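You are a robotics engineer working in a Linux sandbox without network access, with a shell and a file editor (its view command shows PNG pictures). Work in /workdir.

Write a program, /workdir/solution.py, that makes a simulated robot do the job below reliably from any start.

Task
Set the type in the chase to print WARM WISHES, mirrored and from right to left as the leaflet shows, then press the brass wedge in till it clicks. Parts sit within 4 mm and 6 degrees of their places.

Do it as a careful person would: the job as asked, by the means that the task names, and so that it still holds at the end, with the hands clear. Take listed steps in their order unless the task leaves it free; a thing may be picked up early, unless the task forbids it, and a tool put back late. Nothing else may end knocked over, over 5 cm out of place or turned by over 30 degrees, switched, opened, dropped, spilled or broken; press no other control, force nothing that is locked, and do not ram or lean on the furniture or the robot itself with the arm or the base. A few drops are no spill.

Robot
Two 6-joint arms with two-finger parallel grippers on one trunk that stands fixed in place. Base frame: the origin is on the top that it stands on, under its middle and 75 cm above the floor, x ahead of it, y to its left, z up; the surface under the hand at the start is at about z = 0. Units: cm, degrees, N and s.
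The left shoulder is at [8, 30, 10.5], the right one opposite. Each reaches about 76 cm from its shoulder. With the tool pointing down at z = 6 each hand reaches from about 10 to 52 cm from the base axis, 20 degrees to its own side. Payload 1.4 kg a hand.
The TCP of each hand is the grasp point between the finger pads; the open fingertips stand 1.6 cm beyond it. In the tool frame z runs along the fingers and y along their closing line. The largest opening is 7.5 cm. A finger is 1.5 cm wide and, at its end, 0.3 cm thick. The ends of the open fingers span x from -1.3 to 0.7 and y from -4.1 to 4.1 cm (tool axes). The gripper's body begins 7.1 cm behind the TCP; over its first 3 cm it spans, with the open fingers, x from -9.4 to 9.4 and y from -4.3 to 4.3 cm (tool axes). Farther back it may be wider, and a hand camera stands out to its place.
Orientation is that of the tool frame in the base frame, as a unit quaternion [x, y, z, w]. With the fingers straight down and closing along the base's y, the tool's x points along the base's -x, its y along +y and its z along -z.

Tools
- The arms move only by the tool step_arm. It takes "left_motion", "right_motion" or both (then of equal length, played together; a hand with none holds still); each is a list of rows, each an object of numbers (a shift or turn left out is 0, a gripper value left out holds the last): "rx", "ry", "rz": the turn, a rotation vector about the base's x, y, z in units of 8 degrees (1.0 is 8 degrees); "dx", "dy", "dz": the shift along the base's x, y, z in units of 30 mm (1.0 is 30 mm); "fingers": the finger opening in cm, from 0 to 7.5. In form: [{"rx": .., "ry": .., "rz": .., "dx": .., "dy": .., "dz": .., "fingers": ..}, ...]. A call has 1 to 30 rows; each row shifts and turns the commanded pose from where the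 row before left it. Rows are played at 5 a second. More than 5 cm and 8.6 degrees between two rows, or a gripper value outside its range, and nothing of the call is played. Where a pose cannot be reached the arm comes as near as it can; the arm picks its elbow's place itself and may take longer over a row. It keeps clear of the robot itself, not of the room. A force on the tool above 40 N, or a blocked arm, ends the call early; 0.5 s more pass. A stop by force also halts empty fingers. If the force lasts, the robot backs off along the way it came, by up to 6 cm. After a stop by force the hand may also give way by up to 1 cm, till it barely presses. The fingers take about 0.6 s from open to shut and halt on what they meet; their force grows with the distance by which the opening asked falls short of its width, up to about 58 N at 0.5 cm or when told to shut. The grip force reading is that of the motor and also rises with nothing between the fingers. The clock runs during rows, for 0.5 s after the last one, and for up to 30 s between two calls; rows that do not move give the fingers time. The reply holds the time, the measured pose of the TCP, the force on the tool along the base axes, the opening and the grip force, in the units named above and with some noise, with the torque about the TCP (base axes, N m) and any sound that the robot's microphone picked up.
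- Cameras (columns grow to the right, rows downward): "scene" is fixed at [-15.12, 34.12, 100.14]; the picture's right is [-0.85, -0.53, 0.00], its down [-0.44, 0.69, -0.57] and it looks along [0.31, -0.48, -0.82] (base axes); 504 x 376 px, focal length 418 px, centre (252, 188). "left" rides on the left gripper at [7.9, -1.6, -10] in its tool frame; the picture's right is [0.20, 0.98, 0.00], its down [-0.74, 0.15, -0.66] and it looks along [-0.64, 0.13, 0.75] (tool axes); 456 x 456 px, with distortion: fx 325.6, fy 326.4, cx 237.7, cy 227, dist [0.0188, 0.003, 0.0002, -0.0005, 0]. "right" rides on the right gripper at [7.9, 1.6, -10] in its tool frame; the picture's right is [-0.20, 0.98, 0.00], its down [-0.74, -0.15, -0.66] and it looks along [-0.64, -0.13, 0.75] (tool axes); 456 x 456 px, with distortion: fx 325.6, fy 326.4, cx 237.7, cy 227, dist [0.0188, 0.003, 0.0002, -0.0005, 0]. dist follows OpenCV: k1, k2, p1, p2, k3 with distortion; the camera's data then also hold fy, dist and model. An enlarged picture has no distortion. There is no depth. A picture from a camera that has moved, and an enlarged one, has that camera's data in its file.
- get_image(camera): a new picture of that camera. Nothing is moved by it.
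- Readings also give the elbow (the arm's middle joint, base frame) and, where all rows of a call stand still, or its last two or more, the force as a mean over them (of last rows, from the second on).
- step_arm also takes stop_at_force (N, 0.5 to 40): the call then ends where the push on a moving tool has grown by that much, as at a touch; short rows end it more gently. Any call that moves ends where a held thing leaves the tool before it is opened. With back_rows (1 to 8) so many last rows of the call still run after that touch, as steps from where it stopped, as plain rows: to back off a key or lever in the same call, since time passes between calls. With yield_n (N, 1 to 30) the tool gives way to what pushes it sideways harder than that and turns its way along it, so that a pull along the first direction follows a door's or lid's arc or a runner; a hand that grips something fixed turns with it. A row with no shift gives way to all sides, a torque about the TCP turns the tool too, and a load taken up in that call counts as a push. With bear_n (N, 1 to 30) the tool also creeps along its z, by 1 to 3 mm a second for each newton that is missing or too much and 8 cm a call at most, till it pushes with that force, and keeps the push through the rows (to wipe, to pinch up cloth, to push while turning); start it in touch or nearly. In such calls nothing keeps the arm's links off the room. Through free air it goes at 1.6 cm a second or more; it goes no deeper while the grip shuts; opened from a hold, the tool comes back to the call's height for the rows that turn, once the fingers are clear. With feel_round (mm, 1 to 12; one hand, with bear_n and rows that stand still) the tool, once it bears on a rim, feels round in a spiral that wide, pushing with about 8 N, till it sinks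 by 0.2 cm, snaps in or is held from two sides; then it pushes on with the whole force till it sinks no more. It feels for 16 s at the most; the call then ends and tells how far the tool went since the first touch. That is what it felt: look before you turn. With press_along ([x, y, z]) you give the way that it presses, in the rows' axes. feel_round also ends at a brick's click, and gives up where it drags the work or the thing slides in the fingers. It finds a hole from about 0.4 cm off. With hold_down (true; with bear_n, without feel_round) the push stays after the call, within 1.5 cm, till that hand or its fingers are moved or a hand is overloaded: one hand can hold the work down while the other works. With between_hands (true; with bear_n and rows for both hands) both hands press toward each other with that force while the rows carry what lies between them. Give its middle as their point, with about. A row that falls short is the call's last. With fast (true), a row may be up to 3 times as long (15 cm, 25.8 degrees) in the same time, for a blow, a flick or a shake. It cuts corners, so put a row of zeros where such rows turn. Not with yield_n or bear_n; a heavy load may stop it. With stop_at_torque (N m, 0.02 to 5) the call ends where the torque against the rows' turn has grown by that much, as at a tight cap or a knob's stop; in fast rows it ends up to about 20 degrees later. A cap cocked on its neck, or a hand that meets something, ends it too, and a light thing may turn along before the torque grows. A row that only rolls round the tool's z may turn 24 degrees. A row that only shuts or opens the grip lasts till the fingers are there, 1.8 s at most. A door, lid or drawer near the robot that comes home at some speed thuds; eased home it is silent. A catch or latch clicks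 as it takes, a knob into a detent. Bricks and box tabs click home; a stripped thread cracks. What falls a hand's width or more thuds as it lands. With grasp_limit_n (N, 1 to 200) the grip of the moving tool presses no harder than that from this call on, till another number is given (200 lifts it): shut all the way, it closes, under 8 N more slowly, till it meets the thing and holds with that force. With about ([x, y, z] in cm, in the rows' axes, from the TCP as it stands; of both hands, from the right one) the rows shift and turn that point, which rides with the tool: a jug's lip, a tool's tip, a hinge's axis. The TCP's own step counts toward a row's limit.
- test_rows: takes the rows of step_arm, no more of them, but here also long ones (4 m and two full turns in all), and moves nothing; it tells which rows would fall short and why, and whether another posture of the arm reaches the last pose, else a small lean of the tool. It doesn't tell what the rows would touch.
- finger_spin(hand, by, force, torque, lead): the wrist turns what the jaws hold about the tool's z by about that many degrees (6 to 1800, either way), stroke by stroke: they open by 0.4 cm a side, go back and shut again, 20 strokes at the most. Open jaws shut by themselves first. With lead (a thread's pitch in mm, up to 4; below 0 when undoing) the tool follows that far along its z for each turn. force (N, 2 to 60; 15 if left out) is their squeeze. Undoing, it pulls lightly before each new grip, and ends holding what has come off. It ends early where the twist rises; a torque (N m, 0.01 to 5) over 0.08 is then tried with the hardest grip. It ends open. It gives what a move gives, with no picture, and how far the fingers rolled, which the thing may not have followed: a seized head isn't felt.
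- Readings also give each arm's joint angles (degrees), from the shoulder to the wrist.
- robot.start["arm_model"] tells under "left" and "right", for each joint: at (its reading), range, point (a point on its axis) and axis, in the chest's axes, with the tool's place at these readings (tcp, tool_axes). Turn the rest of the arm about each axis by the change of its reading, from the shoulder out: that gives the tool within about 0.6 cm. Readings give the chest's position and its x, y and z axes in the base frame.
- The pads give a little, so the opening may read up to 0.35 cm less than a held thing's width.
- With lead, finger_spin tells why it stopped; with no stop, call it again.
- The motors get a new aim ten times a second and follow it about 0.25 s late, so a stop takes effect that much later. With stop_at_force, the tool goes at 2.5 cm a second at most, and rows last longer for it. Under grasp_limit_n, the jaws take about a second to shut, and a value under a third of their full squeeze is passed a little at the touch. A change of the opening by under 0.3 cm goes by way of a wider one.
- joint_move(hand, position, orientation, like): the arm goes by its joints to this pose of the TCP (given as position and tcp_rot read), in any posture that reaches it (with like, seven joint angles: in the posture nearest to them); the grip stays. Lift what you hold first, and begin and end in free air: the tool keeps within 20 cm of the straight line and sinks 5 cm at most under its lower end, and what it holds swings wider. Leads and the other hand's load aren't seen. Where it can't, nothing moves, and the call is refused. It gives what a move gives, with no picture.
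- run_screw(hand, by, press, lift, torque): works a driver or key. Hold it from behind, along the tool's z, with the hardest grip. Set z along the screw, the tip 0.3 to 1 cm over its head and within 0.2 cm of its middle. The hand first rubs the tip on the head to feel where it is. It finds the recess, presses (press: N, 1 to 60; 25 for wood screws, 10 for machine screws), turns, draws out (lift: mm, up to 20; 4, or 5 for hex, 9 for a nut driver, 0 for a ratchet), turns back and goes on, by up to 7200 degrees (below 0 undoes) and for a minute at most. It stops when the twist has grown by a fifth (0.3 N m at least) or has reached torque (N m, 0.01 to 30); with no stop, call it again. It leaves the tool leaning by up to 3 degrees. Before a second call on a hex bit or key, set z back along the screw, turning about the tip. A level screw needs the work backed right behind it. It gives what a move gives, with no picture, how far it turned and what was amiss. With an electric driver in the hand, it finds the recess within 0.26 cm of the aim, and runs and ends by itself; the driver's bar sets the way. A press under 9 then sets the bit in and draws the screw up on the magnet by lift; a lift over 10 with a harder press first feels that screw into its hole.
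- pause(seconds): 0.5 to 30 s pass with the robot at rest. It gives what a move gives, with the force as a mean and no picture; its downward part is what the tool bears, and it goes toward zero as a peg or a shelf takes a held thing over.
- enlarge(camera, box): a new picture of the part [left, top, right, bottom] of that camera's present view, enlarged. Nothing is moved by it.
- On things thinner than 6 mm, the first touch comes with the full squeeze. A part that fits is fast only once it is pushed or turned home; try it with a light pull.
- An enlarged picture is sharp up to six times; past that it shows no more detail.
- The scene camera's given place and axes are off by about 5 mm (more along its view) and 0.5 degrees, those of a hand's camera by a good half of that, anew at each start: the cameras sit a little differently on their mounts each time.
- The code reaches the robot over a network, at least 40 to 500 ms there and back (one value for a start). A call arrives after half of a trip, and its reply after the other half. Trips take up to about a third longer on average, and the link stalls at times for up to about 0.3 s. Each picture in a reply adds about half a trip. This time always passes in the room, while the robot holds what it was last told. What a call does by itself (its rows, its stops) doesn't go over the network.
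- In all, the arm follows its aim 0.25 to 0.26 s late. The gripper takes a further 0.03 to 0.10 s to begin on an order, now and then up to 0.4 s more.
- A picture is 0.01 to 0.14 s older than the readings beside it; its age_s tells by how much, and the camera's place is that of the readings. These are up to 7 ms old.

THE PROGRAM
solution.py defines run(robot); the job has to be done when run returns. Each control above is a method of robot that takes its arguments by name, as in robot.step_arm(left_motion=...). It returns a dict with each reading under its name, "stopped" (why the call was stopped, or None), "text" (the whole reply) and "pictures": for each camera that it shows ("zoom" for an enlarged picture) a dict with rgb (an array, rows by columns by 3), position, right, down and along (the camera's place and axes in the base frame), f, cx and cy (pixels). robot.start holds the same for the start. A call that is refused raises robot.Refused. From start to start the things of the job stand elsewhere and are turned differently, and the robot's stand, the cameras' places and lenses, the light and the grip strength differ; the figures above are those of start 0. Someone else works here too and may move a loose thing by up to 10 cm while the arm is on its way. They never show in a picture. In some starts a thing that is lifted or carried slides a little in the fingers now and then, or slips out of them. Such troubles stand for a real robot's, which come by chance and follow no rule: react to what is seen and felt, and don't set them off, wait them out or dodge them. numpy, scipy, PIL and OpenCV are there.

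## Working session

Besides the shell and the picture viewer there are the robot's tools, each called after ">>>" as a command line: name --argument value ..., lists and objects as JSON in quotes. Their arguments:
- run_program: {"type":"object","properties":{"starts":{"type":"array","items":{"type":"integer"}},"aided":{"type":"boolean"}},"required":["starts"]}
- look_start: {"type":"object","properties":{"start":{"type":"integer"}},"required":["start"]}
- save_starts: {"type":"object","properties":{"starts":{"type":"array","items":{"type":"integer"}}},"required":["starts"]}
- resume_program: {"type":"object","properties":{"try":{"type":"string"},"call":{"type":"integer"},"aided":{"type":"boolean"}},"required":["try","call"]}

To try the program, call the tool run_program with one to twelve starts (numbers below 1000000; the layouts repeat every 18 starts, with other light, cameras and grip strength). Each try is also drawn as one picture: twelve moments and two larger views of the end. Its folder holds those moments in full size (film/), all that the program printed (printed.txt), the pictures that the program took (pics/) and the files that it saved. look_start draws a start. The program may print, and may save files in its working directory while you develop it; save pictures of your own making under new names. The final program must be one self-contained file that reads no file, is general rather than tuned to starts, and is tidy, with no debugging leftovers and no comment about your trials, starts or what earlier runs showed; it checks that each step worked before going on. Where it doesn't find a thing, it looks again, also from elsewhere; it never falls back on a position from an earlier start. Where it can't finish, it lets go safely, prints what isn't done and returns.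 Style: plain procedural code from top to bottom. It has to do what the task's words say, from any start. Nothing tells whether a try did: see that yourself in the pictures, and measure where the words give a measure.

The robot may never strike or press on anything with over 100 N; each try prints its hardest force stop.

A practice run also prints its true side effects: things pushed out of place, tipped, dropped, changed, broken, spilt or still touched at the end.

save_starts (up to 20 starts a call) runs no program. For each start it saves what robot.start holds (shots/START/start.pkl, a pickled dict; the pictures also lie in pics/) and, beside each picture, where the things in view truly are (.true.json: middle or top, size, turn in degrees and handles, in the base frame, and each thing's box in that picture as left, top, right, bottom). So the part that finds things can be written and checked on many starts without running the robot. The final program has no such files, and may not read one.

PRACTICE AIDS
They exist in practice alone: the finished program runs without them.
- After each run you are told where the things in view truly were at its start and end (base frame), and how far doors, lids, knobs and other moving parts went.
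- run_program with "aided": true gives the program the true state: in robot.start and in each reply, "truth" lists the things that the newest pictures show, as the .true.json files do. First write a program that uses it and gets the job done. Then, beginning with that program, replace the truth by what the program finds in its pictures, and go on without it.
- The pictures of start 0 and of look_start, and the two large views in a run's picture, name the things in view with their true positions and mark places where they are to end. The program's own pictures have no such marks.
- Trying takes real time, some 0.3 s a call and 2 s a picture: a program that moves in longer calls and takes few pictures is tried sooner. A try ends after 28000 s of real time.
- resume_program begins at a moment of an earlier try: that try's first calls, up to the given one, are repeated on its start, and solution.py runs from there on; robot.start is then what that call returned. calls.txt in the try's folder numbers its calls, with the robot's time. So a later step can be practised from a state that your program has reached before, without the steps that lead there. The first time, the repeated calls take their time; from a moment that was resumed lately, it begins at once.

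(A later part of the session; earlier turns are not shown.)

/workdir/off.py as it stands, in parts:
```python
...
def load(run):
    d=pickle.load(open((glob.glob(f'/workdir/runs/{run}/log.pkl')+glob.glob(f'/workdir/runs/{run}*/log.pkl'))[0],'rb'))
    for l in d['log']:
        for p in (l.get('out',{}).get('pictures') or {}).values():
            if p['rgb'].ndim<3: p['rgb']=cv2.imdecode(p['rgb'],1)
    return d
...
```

>>> run_program --starts '[200,201,202,203,204,205]' --aided false

```text
start 200: the program ran to its end; ended at 1056 s after 763 calls; force stops 0; side effects: none; picture: runs/036_start200/film.png
truly, at the start (base frame, cm): type chase middle [30.4, -25.9, 1.0], turned -2.0 degrees; letter w block middle [51.6, 1.1, 1.2], turned 108.0 degrees; letter a block middle [23.4, -44.5, 1.6], turned -35.0 degrees; letter r block middle [34.0, 8.4, 1.2], turned -112.0 degrees; letter m block middle [35.4, -53.0, 1.6], turned -81.0 degrees; snowflake block middle [26.3, -10.0, 1.2], turned -46.0 degrees; letter w block middle [27.4, -34.6, 1.2], turned -89.0 degrees; letter i block middle [44.3, -16.9, 1.2], turned 12.0 degrees; letter s block middle [32.5, -36.5, 1.2], turned 158.0 degrees; letter h block middle [46.6, -52.3, 1.2], turned 52.0 degrees; letter e block middle [24.5, 15.7, 0.7], turned 76.0 degrees; brass wedge middle [34.4, -15.1, 1.6], turned -136.0 degrees; round album tag middle [44.5, 24.0, 1.8], turned -86.0 degrees; printed proof card middle [40.7, -27.4, 0.1], turned -91.0 degrees; snowflake stud middle [32.8, 29.5, 0.4], turned -90.0 degrees; teal album cover middle [44.5, 39.5, 2.3], turned -91.0 degrees
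truly, at the end (base frame, cm): type chase middle [30.5, -25.9, 1.0], turned -2.0 degrees; letter w block middle [40.3, -26.2, 2.1], turned -2.0 degrees; letter a block middle [38.0, -26.2, 2.1], turned -2.0 degrees; letter r block middle [36.2, -26.1, 2.1], turned -2.0 degrees; letter m block middle [34.2, -26.1, 2.1], turned -2.0 degrees; snowflake block middle [31.9, -26.0, 2.1], turned -2.0 degrees; letter w block middle [29.6, -25.9, 2.1], turned -2.0 degrees; letter i block middle [27.8, -25.9, 2.0], turned -2.0 degrees; letter s block middle [26.6, -25.8, 2.0], turned -2.0 degrees; letter h block middle [24.9, -25.7, 2.0], turned -2.0 degrees; letter e block middle [23.3, -25.7, 2.0], turned -2.0 degrees; letter s block middle [21.7, -25.7, 2.0], turned -3.0 degrees; brass wedge middle [20.1, -25.6, 2.4], turned 178.0 degrees; printed proof card middle [40.7, -27.4, 0.1], turned -91.0 degrees; paper leaf spray middle [31.0, 22.5, 1.1], turned -90.0 degrees; leaf rest middle [31.0, 22.5, 0.4], turned -90.0 degrees
The line is set and the wedge has clicked home.

start 201: the program ran to its end; ended at 983 s after 727 calls; force stops 0; side effects: none; picture: runs/036_start201/film.png
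truly, at the start (base frame, cm): type chase middle [28.9, -13.4, 0.9], turned -95.0 degrees; letter w block middle [26.6, 7.5, 1.6], turned -96.0 degrees; letter a block middle [39.5, -8.3, 1.2], turned -13.0 degrees; letter r block middle [45.7, 19.5, 1.2], turned 89.0 degrees; letter m block middle [16.6, -33.7, 1.2], turned -96.0 degrees; snowflake block middle [44.6, -2.7, 1.2], turned -64.0 degrees; letter w block middle [17.4, -4.5, 1.2], turned -123.0 degrees; letter i block middle [9.0, 7.0, 1.2], turned 88.0 degrees; letter s block middle [38.6, -36.7, 1.6], turned -102.0 degrees; letter h block middle [37.9, -44.6, 1.6], turned 57.0 degrees; letter e block middle [35.0, 6.3, 1.6], turned 30.0 degrees; brass wedge middle [40.0, -1.5, 1.6], turned -80.0 degrees; round album tag middle [44.5, 34.0, 1.8], turned -86.0 degrees; paper leaf spray middle [31.0, 32.5, 1.1], turned -90.0 degrees; leaf rest middle [31.0, 32.5, 0.4], turned -90.0 degrees; snowflake stud middle [32.8, 39.5, 0.4], turned -90.0 degrees
truly, at the end (base frame, cm): type chase middle [28.9, -13.4, 0.9], turned -95.0 degrees; letter w block middle [28.1, -23.2, 2.0], turned -95.0 degrees; letter a block middle [28.3, -20.9, 2.0], turned -95.0 degrees; letter r block middle [28.4, -19.1, 2.0], turned -95.0 degrees; letter m block middle [28.5, -17.1, 2.0], turned -95.0 degrees; snowflake block middle [28.7, -14.8, 2.0], turned -95.0 degrees; letter w block middle [29.0, -12.5, 2.0], turned -95.0 degrees; letter i block middle [29.1, -10.7, 2.0], turned 85.0 degrees; letter s block middle [29.2, -9.5, 2.0], turned -95.0 degrees; letter h block middle [29.3, -7.9, 2.0], turned -95.0 degrees; letter e block middle [29.5, -6.3, 2.0], turned -95.0 degrees; letter s block middle [29.6, -4.8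, 2.0], turned -95.0 degrees; brass wedge middle [29.7, -3.1, 2.4], turned -96.0 degrees; letter t block middle [31.2, -40.5, 1.6], turned -87.0 degrees; red type tray middle [31.2, -40.5, 0.4], turned -89.0 degrees; printed proof card middle [40.5, -18.0, 0.1], turned -93.0 degrees
The line is set and the wedge has clicked home.

start 202: the program ran to its end; ended at 901 s after 677 calls; force stops 0; side effects: none; picture: runs/036_start202/film.png
truly, at the start (base frame, cm): type chase middle [23.0, -3.0, 0.9], turned -85.0 degrees; letter w block middle [43.5, -4.4, 1.4], turned 64.0 degrees; letter a block middle [43.2, -32.9, 1.2], turned -175.0 degrees; letter r block middle [47.2, 23.8, 1.2], turned 73.0 degrees; letter m block middle [16.4, -36.4, 1.2], turned -144.0 degrees; snowflake block middle [35.6, 36.9, 1.2], turned 167.0 degrees; letter w block middle [35.5, -32.6, 1.6], turned -111.0 degrees; letter i block middle [15.7, 15.6, 1.2], turned 66.0 degrees; letter s block middle [35.8, -9.9, 1.2], turned 122.0 degrees; letter h block middle [36.1, 2.2, 1.2], turned -92.0 degrees; letter e block middle [44.0, 31.7, 1.2], turned 111.0 degrees; letter s block middle [13.1, -29.5, 1.2], turned 16.0 degrees; letter o block middle [35.5, 21.5, 1.6], turned -96.0 degrees; letter t block middle [28.5, -28.2, 1.6], turned -95.0 degrees; red type tray middle [28.5, -28.2, 0.4], turned -97.0 degrees; green type tray middle [29.5, 21.5, 0.4], turned -90.0 degrees
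truly, at the end (base frame, cm): type chase middle [23.0, -3.0, 0.9], turned -85.0 degrees; letter w block middle [22.9, -2.1, 2.0], turned -85.0 degrees; letter a block middle [23.7, -10.6, 2.0], turned -85.0 degrees; letter r block middle [23.5, -8.7, 2.0], turned -85.0 degrees; letter m block middle [23.3, -6.7, 2.0], turned -85.0 degrees; snowflake block middle [23.1, -4.5, 2.0], turned 95.0 degrees; letter w block middle [23.9, -12.8, 2.0], turned -85.0 degrees; letter i block middle [22.7, -0.4, 2.0], turned 95.0 degrees; letter h block middle [22.4, 2.5, 2.0], turned -85.0 degrees; letter e block middle [22.3, 4.1, 2.0], turned -85.0 degrees; letter s block middle [22.6, 0.8, 2.0], turned -85.0 degrees; green type tray middle [29.5, 21.5, 0.4], turned -90.0 degrees; letter n block middle [23.5, 21.5, 1.6], turned -94.0 degrees; letter o block middle [35.5, 21.5, 1.6], turned -96.0 degrees; printed proof card middle [42.3, -8.4, 0.1], turned -89.0 degrees; letter t block middle [28.5, -28.2, 1.6], turned -95.0 degrees
The line is set and the wedge has clicked home.

start 203: the program ran to its end; ended at 806 s after 705 calls; force stops 0; side effects: none; picture: runs/036_start203/film.png
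truly, at the start (base frame, cm): type chase middle [17.5, -18.7, 0.9], turned 89.0 degrees; letter w block middle [22.7, 20.3, 1.2], turned -65.0 degrees; letter a block middle [39.0, -34.8, 1.2], turned 10.0 degrees; letter r block middle [32.8, -1.8, 1.6], turned -53.0 degrees; letter m block middle [29.1, -24.7, 1.2], turned -79.0 degrees; snowflake block middle [31.7, -10.3, 1.2], turned -28.0 degrees; letter i block middle [26.2, -18.0, 1.2], turned 49.0 degrees; letter s block middle [30.7, -18.0, 1.2], turned 124.0 degrees; letter h block middle [3.5, -48.2, 1.2], turned 67.0 degrees; letter e block middle [10.7, -2.8, 1.2], turned -159.0 degrees; letter s block middle [28.5, -30.1, 1.2], turned -155.0 degrees; brass wedge middle [25.4, -8.9, 1.6], turned -77.0 degrees; round album tag middle [39.5, 29.0, 1.8], turned -86.0 degrees; type leaflet middle [52.8, -23.7, 13.3], turned -88.0 degrees; printed proof card middle [35.5, -23.0, 0.1], turned -93.0 degrees; teal album cover middle [39.5, 44.5, 2.3], turned -91.0 degrees
truly, at the end (base frame, cm): type chase middle [17.5, -18.7, 0.9], turned 89.0 degrees; letter w block middle [17.7, -8.9, 2.0], turned 89.0 degrees; letter a block middle [17.7, -11.2, 2.0], turned 89.0 degrees; letter r block middle [17.7, -13.0, 2.0], turned 89.0 degrees; letter m block middle [17.6, -15.0, 2.0], turned 89.0 degrees; snowflake block middle [17.6, -17.3, 2.0], turned 89.0 degrees; letter w block middle [17.5, -19.6, 2.0], turned 89.0 degrees; letter i block middle [17.5, -21.4, 2.0], turned 89.0 degrees; letter s block middle [17.5, -22.6, 2.0], turned 89.0 degrees; letter h block middle [17.5, -24.3, 2.0], turned 89.0 degrees; letter e block middle [17.3, -26.1, 2.0], turned 89.0 degrees; printed proof card middle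 [35.5, -23.0, 0.1], turned -93.0 degrees; letter n block middle [18.9, 5.2, 1.6], turned -94.0 degrees; green type tray middle [24.9, 5.2, 0.4], turned -90.0 degrees; letter o block middle [30.9, 5.1, 1.6], turned -96.0 degrees; round album tag middle [39.5, 29.0, 1.8], turned -86.0 degrees
The line is set and the wedge has clicked home.

start 204: the program ran to its end; ended at 1590 s after 981 calls; force stops 0; side effects: none; picture: runs/036_start204/film.png
truly, at the start (base frame, cm): type chase middle [26.5, -3.5, 0.9], turned -90.0 degrees; letter w block middle [40.2, 35.2, 1.2], turned -167.0 degrees; letter a block middle [14.2, -29.0, 1.2], turned 129.0 degrees; letter r block middle [36.2, 1.0, 1.2], turned 0.0 degrees; letter m block middle [30.5, -41.9, 1.2], turned 28.0 degrees; snowflake block middle [30.7, 33.3, 1.2], turned 25.0 degrees; letter s block middle [11.2, -13.1, 1.2], turned 56.0 degrees; letter h block middle [16.1, -4.0, 1.2], turned -41.0 degrees; letter e block middle [36.5, -8.5, 1.3], turned 80.0 degrees; letter s block middle [16.1, -19.3, 1.2], turned -98.0 degrees; brass wedge middle [41.8, -3.4, 1.8], turned -21.0 degrees; letter o block middle [35.5, 21.5, 1.6], turned -96.0 degrees; letter t block middle [29.5, -28.5, 1.6], turned -88.0 degrees; red type tray middle [29.5, -28.5, 0.4], turned -90.0 degrees; green type tray middle [29.5, 21.5, 0.4], turned -90.0 degrees; round album tag middle [44.5, 44.0, 1.8], turned -86.0 degrees
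truly, at the end (base frame, cm): type chase middle [26.5, -3.5, 0.9], turned -90.0 degrees; letter w block middle [26.5, -13.3, 2.0], turned -90.0 degrees; letter a block middle [26.5, -11.1, 2.0], turned -90.0 degrees; letter r block middle [26.5, -9.2, 2.0], turned -90.0 degrees; letter m block middle [26.5, -7.2, 2.0], turned -90.0 degrees; snowflake block middle [26.5, -5.0, 2.0], turned 90.0 degrees; letter w block middle [26.5, -2.6, 2.0], turned -90.0 degrees; letter i block middle [26.5, -0.9, 2.0], turned -90.0 degrees; letter s block middle [26.5, 0.4, 2.0], turned -90.0 degrees; letter h block middle [26.5, 2.0, 2.0], turned -90.0 degrees; letter e block middle [26.5, 3.6, 2.0], turned -90.0 degrees; letter n block middle [23.0, 21.7, 1.6], turned -96.0 degrees; green type tray middle [29.0, 21.6, 0.4], turned -91.0 degrees; letter o block middle [35.1, 21.4, 1.6], turned -97.0 degrees; printed proof card middle [40.3, -10.3, 0.1], turned -88.0 degrees; paper leaf spray middle [31.0, 42.5, 1.1], turned -90.0 degrees
The line is set and the wedge has clicked home.

start 205: the program ran to its end; ended at 1083 s after 796 calls; force stops 0; side effects: none; picture: runs/036_start205/film.png
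truly, at the start (base frame, cm): type chase middle [26.0, -12.2, 0.9], turned -89.0 degrees; letter a block middle [5.2, -44.9, 1.2], turned 79.0 degrees; letter r block middle [44.4, -2.1, 1.2], turned 8.0 degrees; letter m block middle [15.3, -37.0, 1.2], turned 85.0 degrees; snowflake block middle [25.2, 26.6, 1.2], turned -34.0 degrees; letter w block middle [33.9, -23.8, 1.2], turned -13.0 degrees; letter i block middle [18.2, -1.3, 1.2], turned 21.0 degrees; letter s block middle [16.7, -21.0, 1.2], turned 47.0 degrees; letter h block middle [43.4, -38.0, 1.2], turned -91.0 degrees; letter e block middle [9.8, -0.3, 1.2], turned 9.0 degrees; letter s block middle [33.2, -16.3, 1.2], turned 135.0 degrees; brass wedge middle [33.5, -11.1, 1.6], turned -37.0 degrees; round album tag middle [44.5, 34.0, 1.8], turned -86.0 degrees; paper leaf spray middle [31.0, 32.5, 1.1], turned -90.0 degrees; leaf rest middle [31.0, 32.5, 0.4], turned -90.0 degrees; snowflake stud middle [32.8, 39.5, 0.4], turned -90.0 degrees
truly, at the end (base frame, cm): type chase middle [26.0, -12.2, 0.9], turned -89.0 degrees; letter w block middle [26.0, -11.3, 2.0], turned -89.0 degrees; letter a block middle [26.2, -19.8, 2.0], turned -89.0 degrees; letter r block middle [26.1, -17.9, 2.0], turned -89.0 degrees; letter m block middle [26.1, -15.9, 2.0], turned -89.0 degrees; snowflake block middle [26.0, -13.7, 2.0], turned -89.0 degrees; letter w block middle [26.2, -22.0, 2.0], turned -89.0 degrees; letter i block middle [25.9, -9.6, 2.0], turned 91.0 degrees; letter s block middle [25.8, -3.5, 2.0], turned -87.0 degrees; letter h block middle [25.9, -6.6, 2.0], turned -88.0 degrees; letter e block middle [25.8, -5.0, 2.0], turned -88.0 degrees; letter s block middle [25.9, -8.3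, 2.0], turned -89.0 degrees; brass wedge middle [25.8, -1.9, 2.4], turned -89.0 degrees; round album tag middle [44.5, 34.0, 1.8], turned -86.0 degrees; printed proof card middle [40.5, -18.0, 0.1], turned -93.0 degrees; paper leaf spray middle [31.0, 32.5, 1.1], turned -90.0 degrees
The line is set and the wedge has clicked home.
```

```bash
cd /workdir && md5sum solution.py && ls runs/036_start202 runs/036_start202/film && ls runs/036_start202/pics | tail -4 && tail -3 runs/036_start202/calls.txt | cut -c1-200 && cat > lastpics.py <<'E'
import sys, glob, cv2, numpy as np, os
rows=[]
for s in sys.argv[1:]:
    d=glob.glob('/workdir/runs/%s'%s)[0]
    fs=sorted(glob.glob(d+'/pics/*zoom*.png'), key=lambda f:int(os.path.basename(f).split('_')[0]))[-3:]
    ims=[cv2.resize(cv2.imread(f),(400,400)) for f in fs]
    for im,f in zip(ims,fs): cv2.putText(im,s.split('start')[1]+' '+os.path.basename(f)[:4],(4,20),0,0.7,(0,255,255),2)
    rows.append(np.hstack(ims))
cv2.imwrite('/workdir/pics/a.png',np.vstack(rows))
E
python lastpics.py 036_start202 036_start203 036_start204
```

```text
0b5e1acc181ee00cad466ed822b0e16b  solution.py
runs/036_start202:
calls.txt
film
film.png
pics
printed.txt
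solution.py

runs/036_start202/film:
00_0s.png
01_38s.png
02_77s.png
03_103s.png
04_154s.png
05_197s.png
06_282s.png
07_356s.png
08_505s.png
09_626s.png
10_816s.png
11_901s.png
724_zoom.json
724_zoom.png
727_zoom.json
727_zoom.png
675 898.5 s step_arm
676 901.0 s step_arm
677 901.1 s enlarge
```

View /workdir/pics/a.png

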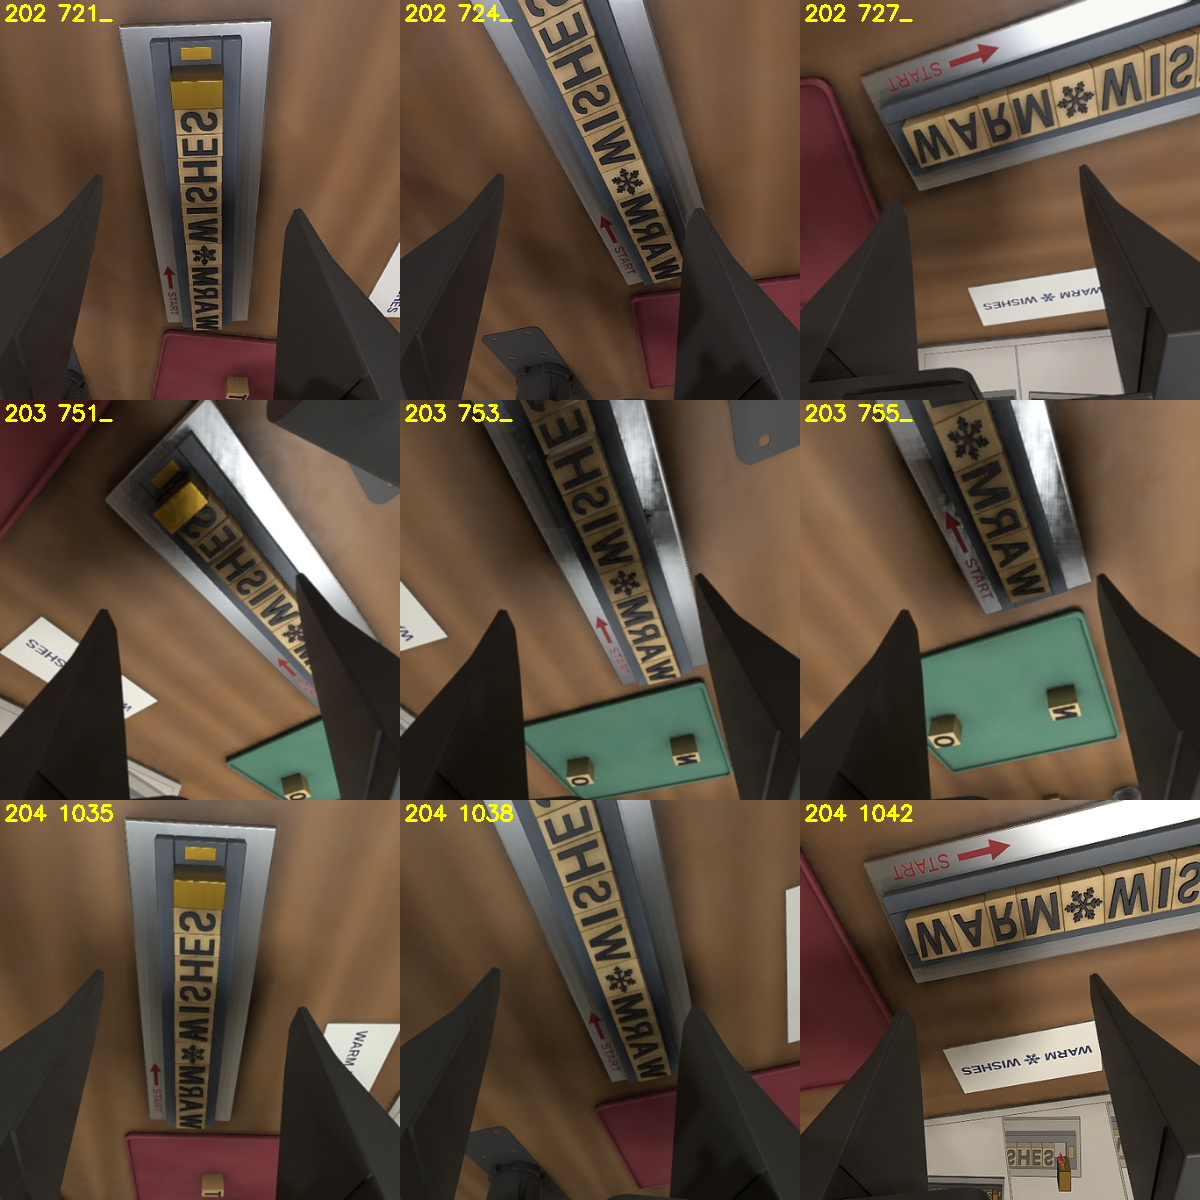

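View /workdir/runs/036_start203/film.png

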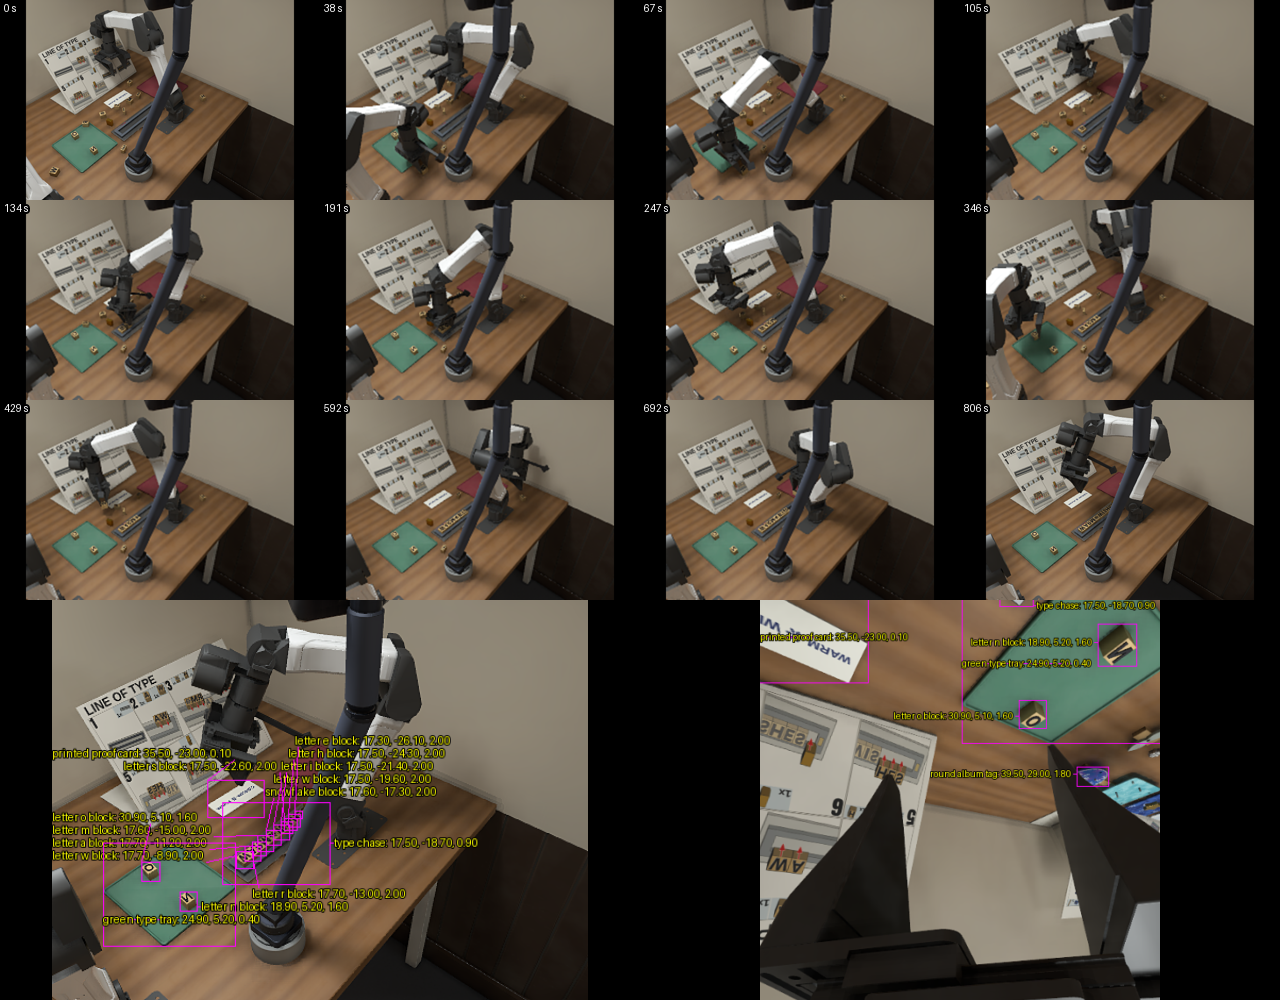

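```bash
cd /workdir && ls shots | head -30 | tr '\n' ' '; f=$(ls shots/5/pics/*scene*.true.json 2>/dev/null | head -1); python - <<E
import json
d=json.load(open("$f")); t=d['things'] if isinstance(d,dict) else d
print(list(d.keys()) if isinstance(d,dict) else '')
for x in t:
    if 'chase' in x['name'] or 'wedge' in x['name'] or 'letter e' in x['name']: print(x)
E
```

```text
0 1 10 11 12 13 14 15 16 17 2 3 4 48 5 6 7 8 9 ['time_s', 'things']
{'name': 'type chase', 'centre': [17.5, -18.7, 0.9], 'size': [25.7, 8.0, 1.8], 'yaw': 89.0, 'tilt': 0, 'foot_top_z': [0.0, 1.8], 'box': [181, 183, 250, 258]}
{'name': 'letter e block', 'centre': [10.7, -2.8, 1.2], 'size': [1.4, 2.6, 2.3], 'yaw': -159.0, 'tilt': 0, 'foot_top_z': [0.0, 2.3], 'box': [206, 264, 213, 277]}
{'name': 'brass wedge', 'centre': [25.4, -8.9, 1.6], 'size': [1.4, 2.6, 3.2], 'yaw': -77.0, 'tilt': 0, 'foot_top_z': [0.0, 3.2], 'box': [169, 226, 180, 237]}
```

```bash
cd /workdir && python - <<'E'
import glob, pickle, numpy as np
rows=[]
for d in sorted(glob.glob('runs/03[1235]_start*')):
    try: L=pickle.load(open(d+'/log.pkl','rb'))['log']
    except Exception: continue
    t=[l['out']['truth'] for l in L if l['out'].get('pictures') and l['out'].get('truth')]
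    for tt in t[::-1][:4]:
        tt=tt['things'] if isinstance(tt,dict) else tt
        c=[x for x in tt if 'chase' in x['name']]
        if not c: continue
        c=c[0]; a=np.radians(c['yaw']); ax=np.array([np.cos(a),np.sin(a)]); ay=np.array([-np.sin(a),np.cos(a)])
        xs=sorted([(np.array(x['centre'][:2])-c['centre'][:2])@ax for x in tt if ('block' in x['name'] or 'wedge' in x['name']) and abs((np.array(x['centre'][:2])-c['centre'][:2])@ay)<0.6 and abs((np.array(x['centre'][:2])-c['centre'][:2])@ax)<12],reverse=True)
        if len(xs)==12: rows.append(xs); break
rows=np.array(rows); np.set_printoptions(precision=2,suppress=True,linewidth=160)
print(len(rows)); print('mean',rows.mean(0)); print('min ',rows.min(0)); print('max ',rows.max(0))
w=np.array([2.5,2,1.7,2.3,2.2,2.5,1,1.5,1.8,1.4,1.5,1.36]); m=rows.mean(0)
print('mean gaps',-np.diff(m)-(w[1:]+w[:-1])/2, 'total play', m[0]-m[-1]-(w[1:]+w[:-1]).sum()/2)
E
```

```text
32
mean [  9.81   7.57   5.71   3.7    1.47  -0.9   -2.63  -3.89  -5.53  -7.13  -8.64 -10.33]
min  [  9.76   7.5    5.7    3.67   1.4   -0.92  -2.71  -3.93  -5.6   -7.21  -8.81 -10.41]
max  [  9.84   7.63   5.73   3.75   1.5   -0.85  -2.6   -3.81  -5.5   -7.1   -8.51 -10.3 ]
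mean gaps [-0.01  0.01  0.   -0.02  0.02 -0.02  0.01 -0.02  0.    0.06  0.26] total play 0.31000030362356057
```

>>> run_program --starts '[206,207,208,209,210,211]' --aided false

```text
start 206: the program ran to its end; ended at 852 s after 685 calls; force stops 0; side effects: none; picture: runs/037_start206/film.png
truly, at the start (base frame, cm): type chase middle [22.9, -19.2, 0.9], turned -91.0 degrees; letter a block middle [37.8, -38.0, 1.2], turned 108.0 degrees; letter r block middle [22.0, 1.4, 1.6], turned -23.0 degrees; letter m block middle [1.2, -46.8, 1.2], turned -180.0 degrees; letter w block middle [31.2, -29.1, 1.2], turned 79.0 degrees; letter i block middle [9.0, 9.1, 1.2], turned -180.0 degrees; letter s block middle [39.4, -17.5, 1.2], turned 6.0 degrees; letter h block middle [23.6, -38.2, 1.6], turned 16.0 degrees; letter e block middle [15.1, -23.6, 1.2], turned -57.0 degrees; letter s block middle [36.0, -25.6, 1.4], turned 174.0 degrees; brass wedge middle [32.9, -11.0, 1.6], turned 152.0 degrees; round album tag middle [39.5, 29.0, 1.8], turned -86.0 degrees; type leaflet middle [53.2, -27.1, 13.3], turned -94.0 degrees; printed proof card middle [35.4, -22.2, 0.1], turned -68.0 degrees; leaf rest middle [26.0, 27.5, 0.4], turned -90.0 degrees; teal album cover middle [39.5, 44.5, 2.3], turned -91.0 degrees
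truly, at the end (base frame, cm): type chase middle [22.9, -19.3, 0.9], turned -91.0 degrees; letter w block middle [22.9, -18.4, 2.0], turned -91.0 degrees; letter a block middle [22.7, -26.8, 2.0], turned -91.0 degrees; letter r block middle [22.8, -25.0, 2.0], turned -91.0 degrees; letter m block middle [22.8, -23.0, 2.0], turned -91.0 degrees; snowflake block middle [22.8, -20.7, 2.0], turned -91.0 degrees; letter w block middle [22.7, -29.1, 2.0], turned -91.0 degrees; letter i block middle [22.9, -16.6, 2.0], turned -91.0 degrees; letter s block middle [23.0, -10.7, 2.0], turned -91.0 degrees; letter h block middle [22.9, -13.7, 2.0], turned -91.0 degrees; letter e block middle [23.0, -12.1, 2.0], turned -91.0 degrees; letter s block middle [22.9, -15.4, 2.0], turned -91.0 degrees; brass wedge middle [23.0, -8.9, 2.4], turned -91.0 degrees; printed proof card middle [35.4, -22.2, 0.1], turned -68.0 degrees; letter t block middle [24.2, -43.3, 1.6], turned -84.0 degrees; red type tray middle [24.2, -43.3, 0.4], turned -86.0 degrees
The line is set and the wedge has clicked home.

start 207: the program ran to its end; ended at 769 s after 664 calls; force stops 0; side effects: none; picture: runs/037_start207/film.png
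truly, at the start (base frame, cm): type chase middle [30.5, -22.2, 0.9], turned -87.0 degrees; letter w block middle [43.6, 4.3, 1.2], turned -120.0 degrees; letter a block middle [18.9, -25.0, 1.2], turned 136.0 degrees; letter r block middle [44.1, -17.9, 1.2], turned -115.0 degrees; letter m block middle [44.5, -31.8, 1.3], turned 149.0 degrees; snowflake block middle [31.1, 4.0, 1.6], turned 151.0 degrees; letter w block middle [14.8, -47.7, 1.2], turned -3.0 degrees; letter i block middle [53.2, 7.2, 1.2], turned -73.0 degrees; letter s block middle [13.7, -27.6, 1.2], turned 83.0 degrees; letter h block middle [14.2, -55.2, 1.2], turned 103.0 degrees; letter e block middle [11.9, -7.6, 1.2], turned 3.0 degrees; letter s block middle [40.4, -33.4, 1.4], turned 176.0 degrees; brass wedge middle [38.7, -13.1, 1.6], turned 118.0 degrees; printed proof card middle [40.5, -30.2, 0.1], turned -90.0 degrees; round album tag middle [44.5, 24.0, 1.8], turned -86.0 degrees; snowflake stud middle [32.8, 29.5, 0.4], turned -90.0 degrees
truly, at the end (base frame, cm): type chase middle [30.6, -22.2, 0.9], turned -87.0 degrees; letter w block middle [30.5, -21.3, 2.0], turned -87.0 degrees; letter a block middle [30.9, -29.8, 2.0], turned -87.0 degrees; letter r block middle [30.8, -27.9, 2.0], turned -87.0 degrees; letter m block middle [30.7, -25.9, 2.0], turned -87.0 degrees; snowflake block middle [30.6, -23.7, 2.0], turned 93.0 degrees; letter w block middle [31.0, -32.0, 2.0], turned -87.0 degrees; letter i block middle [30.5, -19.6, 2.0], turned -87.0 degrees; letter s block middle [30.2, -13.6, 2.0], turned -87.0 degrees; letter h block middle [30.3, -16.7, 2.0], turned -87.0 degrees; letter e block middle [30.2, -15.1, 2.0], turned -87.0 degrees; letter s block middle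 [30.4, -18.3, 2.0], turned -87.0 degrees; brass wedge middle [30.1, -11.9, 2.4], turned 93.0 degrees; letter t block middle [29.5, -48.5, 1.6], turned -88.0 degrees; red type tray middle [29.5, -48.5, 0.4], turned -90.0 degrees; printed proof card middle [40.5, -30.2, 0.1], turned -90.0 degrees
The line is set and the wedge has clicked home.

start 208: the program ran to its end; ended at 920 s after 768 calls; force stops 0; side effects: none; picture: runs/037_start208/film.png
truly, at the start (base frame, cm): type chase middle [26.5, -3.8, 0.9], turned -87.0 degrees; letter w block middle [48.1, 30.1, 1.2], turned 146.0 degrees; letter a block middle [37.7, -14.8, 1.3], turned 33.0 degrees; letter r block middle [14.2, 3.7, 1.2], turned 130.0 degrees; letter m block middle [13.0, -2.3, 1.2], turned -121.0 degrees; snowflake block middle [10.1, 12.8, 1.2], turned 45.0 degrees; letter w block middle [31.4, -39.4, 1.2], turned -125.0 degrees; letter i block middle [14.3, -17.7, 1.2], turned -33.0 degrees; letter s block middle [45.2, -29.7, 1.2], turned -177.0 degrees; letter h block middle [43.4, -23.7, 1.2], turned 115.0 degrees; letter e block middle [34.4, 5.0, 1.2], turned 135.0 degrees; letter s block middle [34.3, -1.8, 1.2], turned 178.0 degrees; brass wedge middle [41.0, 2.4, 1.6], turned 139.0 degrees; letter o block middle [35.5, 21.5, 1.6], turned -96.0 degrees; letter t block middle [29.5, -28.5, 1.6], turned -88.0 degrees; red type tray middle [29.5, -28.5, 0.4], turned -90.0 degrees
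truly, at the end (base frame, cm): type chase middle [26.5, -3.8, 0.9], turned -88.0 degrees; letter w block middle [26.5, -2.9, 2.0], turned -88.0 degrees; letter a block middle [26.8, -11.4, 2.0], turned -88.0 degrees; letter r block middle [26.7, -9.5, 2.0], turned -88.0 degrees; letter m block middle [26.6, -7.5, 2.0], turned -88.0 degrees; snowflake block middle [26.5, -5.3, 2.0], turned 92.0 degrees; letter w block middle [26.9, -13.6, 2.0], turned -88.0 degrees; letter i block middle [26.4, -1.2, 2.0], turned -88.0 degrees; letter h block middle [26.2, 1.7, 2.0], turned -88.0 degrees; letter e block middle [26.2, 3.3, 2.0], turned -88.0 degrees; letter s block middle [26.3, 0.1, 2.0], turned -88.0 degrees; printed proof card middle [40.6, -7.9, 0.1], turned -93.0 degrees; letter t block middle [29.5, -28.5, 1.6], turned -88.0 degrees; red type tray middle [29.5, -28.5, 0.4], turned -90.0 degrees; letter n block middle [23.5, 21.5, 1.6], turned -94.0 degrees; green type tray middle [29.5, 21.5, 0.4], turned -90.0 degrees
The line is set and the wedge has clicked home.

start 209: the program ran to its end; ended at 837 s after 628 calls; force stops 0; side effects: none; picture: runs/037_start209/film.png
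truly, at the start (base frame, cm): type chase middle [25.4, -23.4, 0.9], turned -90.0 degrees; letter w block middle [46.1, -3.2, 1.2], turned 163.0 degrees; letter a block middle [35.7, -13.1, 1.2], turned 41.0 degrees; letter r block middle [30.2, 0.5, 1.6], turned 152.0 degrees; letter m block middle [33.0, -21.9, 1.2], turned -132.0 degrees; letter w block middle [43.4, -29.2, 1.3], turned 168.0 degrees; letter i block middle [38.7, -26.0, 1.4], turned -46.0 degrees; letter s block middle [43.5, -50.4, 1.2], turned 110.0 degrees; letter h block middle [22.2, -52.9, 1.6], turned 61.0 degrees; letter e block middle [40.2, 10.6, 1.2], turned -148.0 degrees; letter s block middle [12.0, -44.6, 1.2], turned 147.0 degrees; brass wedge middle [42.2, -17.8, 1.6], turned 112.0 degrees; printed proof card middle [39.9, -29.2, 0.1], turned -91.0 degrees; round album tag middle [44.5, 24.0, 1.8], turned -86.0 degrees; snowflake stud middle [32.8, 29.5, 0.4], turned -90.0 degrees; teal album cover middle [44.5, 39.5, 2.3], turned -91.0 degrees
truly, at the end (base frame, cm): type chase middle [25.4, -23.4, 0.9], turned -90.0 degrees; letter w block middle [25.5, -33.2, 2.0], turned -90.0 degrees; letter a block middle [25.5, -31.0, 2.0], turned -89.0 degrees; letter r block middle [25.5, -29.1, 2.0], turned -89.0 degrees; letter m block middle [25.4, -27.1, 2.0], turned -89.0 degrees; snowflake block middle [25.4, -24.9, 2.0], turned -89.0 degrees; letter w block middle [25.4, -22.5, 2.0], turned -89.0 degrees; letter i block middle [25.3, -20.8, 2.0], turned 91.0 degrees; letter s block middle [25.3, -19.5, 2.0], turned -89.0 degrees; letter h block middle [25.3, -17.8, 2.0], turned -89.0 degrees; letter e block middle [25.4, -16.2, 2.0], turned -89.0 degrees; letter s block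 middle [25.4, -14.8, 2.0], turned -89.0 degrees; brass wedge middle [25.3, -13.1, 2.4], turned 90.0 degrees; letter t block middle [29.0, -49.8, 1.6], turned -88.0 degrees; red type tray middle [29.0, -49.8, 0.4], turned -90.0 degrees; printed proof card middle [39.9, -29.2, 0.1], turned -91.0 degrees
The line is set and the wedge has clicked home.

start 210: the program ran to its end; ended at 749 s after 684 calls; force stops 0; side effects: none; picture: runs/037_start210/film.png
truly, at the start (base frame, cm): type chase middle [29.6, -2.9, 0.9], turned -86.0 degrees; letter w block middle [3.9, 8.7, 1.2], turned 117.0 degrees; letter a block middle [11.9, -10.2, 1.2], turned -140.0 degrees; letter r block middle [18.4, -3.7, 1.2], turned 98.0 degrees; letter m block middle [40.9, -8.5, 1.4], turned 21.0 degrees; snowflake block middle [20.3, 6.6, 1.2], turned 55.0 degrees; letter w block middle [18.0, -9.4, 1.2], turned -76.0 degrees; letter i block middle [43.5, 24.4, 1.2], turned 91.0 degrees; letter s block middle [13.6, -16.2, 1.2], turned -4.0 degrees; letter h block middle [13.8, 5.8, 1.2], turned -21.0 degrees; letter e block middle [42.1, 35.0, 1.2], turned 33.0 degrees; letter s block middle [43.7, -24.7, 1.2], turned -1.0 degrees; brass wedge middle [37.6, 3.2, 1.6], turned -91.0 degrees; letter o block middle [35.5, 21.5, 1.6], turned -96.0 degrees; letter t block middle [29.5, -28.5, 1.6], turned -88.0 degrees; red type tray middle [29.5, -28.5, 0.4], turned -90.0 degrees
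truly, at the end (base frame, cm): type chase middle [29.6, -2.9, 0.9], turned -86.0 degrees; letter w block middle [30.2, -12.7, 2.0], turned -86.0 degrees; letter a block middle [30.1, -10.4, 2.0], turned -86.0 degrees; letter r block middle [30.0, -8.6, 2.0], turned -86.0 degrees; letter m block middle [29.8, -6.6, 2.0], turned -86.0 degrees; snowflake block middle [29.7, -4.3, 2.0], turned 94.0 degrees; letter w block middle [29.6, -2.0, 2.0], turned -86.0 degrees; letter i block middle [29.4, -0.2, 2.0], turned -86.0 degrees; letter s block middle [29.3, 1.0, 2.0], turned -86.0 degrees; letter h block middle [29.2, 2.7, 2.0], turned -86.0 degrees; letter e block middle [29.1, 4.3, 2.0], turned -86.0 degrees; letter s block middle [29.0, 5.8, 2.0], turned -86.0 degrees; brass wedge middle [28.9, 7.4, 2.4], turned -87.0 degrees; printed proof card middle [40.6, -10.5, 0.1], turned -82.0 degrees; letter t block middle [29.5, -28.5, 1.6], turned -88.0 degrees; red type tray middle [29.5, -28.5, 0.4], turned -90.0 degrees
The line is set and the wedge has clicked home.

start 211: the program ran to its end; ended at 920 s after 628 calls; force stops 0; side effects: none; picture: runs/037_start211/film.png
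truly, at the start (base frame, cm): type chase middle [18.8, -47.8, 0.9], turned 173.0 degrees; letter a block middle [15.6, -57.8, 1.2], turned -86.0 degrees; letter r block middle [13.1, -16.0, 1.2], turned -97.0 degrees; letter m block middle [43.4, -61.0, 1.2], turned 129.0 degrees; snowflake block middle [43.6, -37.5, 1.2], turned 116.0 degrees; letter w block middle [37.6, -57.1, 1.2], turned -5.0 degrees; letter i block middle [31.9, -6.5, 1.2], turned 92.0 degrees; letter s block middle [31.0, -37.0, 1.2], turned 177.0 degrees; letter h block middle [28.0, -56.6, 1.2], turned 45.0 degrees; letter e block middle [38.0, -33.3, 1.2], turned -146.0 degrees; letter s block middle [42.3, -68.8, 1.2], turned -8.0 degrees; brass wedge middle [42.7, -30.7, 1.6], turned -10.0 degrees; blue album page middle [44.5, 35.0, 2.0], turned -89.0 degrees; page rest middle [44.5, 35.0, 0.7], turned -90.0 degrees; teal album cover middle [44.5, 19.5, 2.3], turned -91.0 degrees; letter o block middle [35.5, -18.5, 1.6], turned -96.0 degrees
truly, at the end (base frame, cm): type chase middle [18.8, -47.8, 0.9], turned 173.0 degrees; letter w block middle [19.7, -47.9, 2.0], turned 173.0 degrees; letter a block middle [11.3, -47.0, 2.0], turned 173.0 degrees; letter r block middle [13.1, -47.2, 2.0], turned 173.0 degrees; letter m block middle [15.1, -47.4, 2.0], turned 173.0 degrees; snowflake block middle [17.3, -47.7, 2.0], turned 173.0 degrees; letter w block middle [9.1, -46.7, 2.0], turned 173.0 degrees; letter i block middle [21.4, -48.1, 2.0], turned -7.0 degrees; letter s block middle [27.3, -48.8, 2.0], turned 173.0 degrees; letter h block middle [24.3, -48.5, 2.0], turned 173.0 degrees; letter e block middle [25.9, -48.6, 2.0], turned 173.0 degrees; letter s block middle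 [22.7, -48.3, 2.0], turned 173.0 degrees; brass wedge middle [29.1, -49.0, 2.4], turned -6.0 degrees; album back board middle [27.0, 35.0, 3.8], turned -90.0 degrees; thumb nut middle [28.5, 21.5, 0.7], turned -90.0 degrees; thumb nut middle [22.5, 21.5, 0.7], turned -90.0 degrees
The line is set and the wedge has clicked home.
```

```bash
cd /workdir && for d in runs/03[67]_start*; do echo "${d#runs/} $(awk '{$1="";$2="";$3="";print}' $d/calls.txt | cut -c1-70 | sort | uniq -c | tr -s ' ' | tr '\n' ';')"; done | cut -c1-260; python lastpics.py 037_start208 && python -c "
import json,glob
f=sorted(glob.glob('/workdir/runs/036_start204/pics/*.json'))[5]; print(f, open(f).read()[:400])"; ls runs/036_start204/pics | sed 's/^[0-9]*_//' | sort | uniq -c
```

```text
036_start200  164 enlarge; 515 step_arm; 84 test_rows;
036_start201  148 enlarge; 498 step_arm; 81 test_rows;
036_start202  122 enlarge; 477 step_arm; 78 test_rows;
036_start203  147 enlarge; 477 step_arm; 81 test_rows;
036_start204  185 enlarge; 695 step_arm; 101 test_rows;
036_start205  155 enlarge; 553 step_arm; 88 test_rows;
037_start206  134 enlarge; 472 step_arm; 79 test_rows;
037_start207  130 enlarge; 456 step_arm; 78 test_rows;
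037_start208  151 enlarge; 533 step_arm; 84 test_rows;
037_start209  124 enlarge; 430 step_arm; 74 test_rows;
037_start210  133 enlarge; 470 step_arm; 81 test_rows;
037_start211  126 enlarge; 425 step_arm; 77 test_rows;
/workdir/runs/036_start204/pics/003_zoom.json {"position": [-11.32, 55.55, 82.66], "right": [-0.852, -0.5235, 0.0], "down": [-0.3857, 0.6278, -0.6761], "along": [0.3539, -0.5761, -0.7368], "f": 499.8, "cx": 252.0, "cy": 188.0, "age_s": 0.023}
      1 left.json
      1 left.png
      1 right.json
      1 right.png
      1 scene.json
      1 scene.png
    185 zoom.json
    185 zoom.png
```

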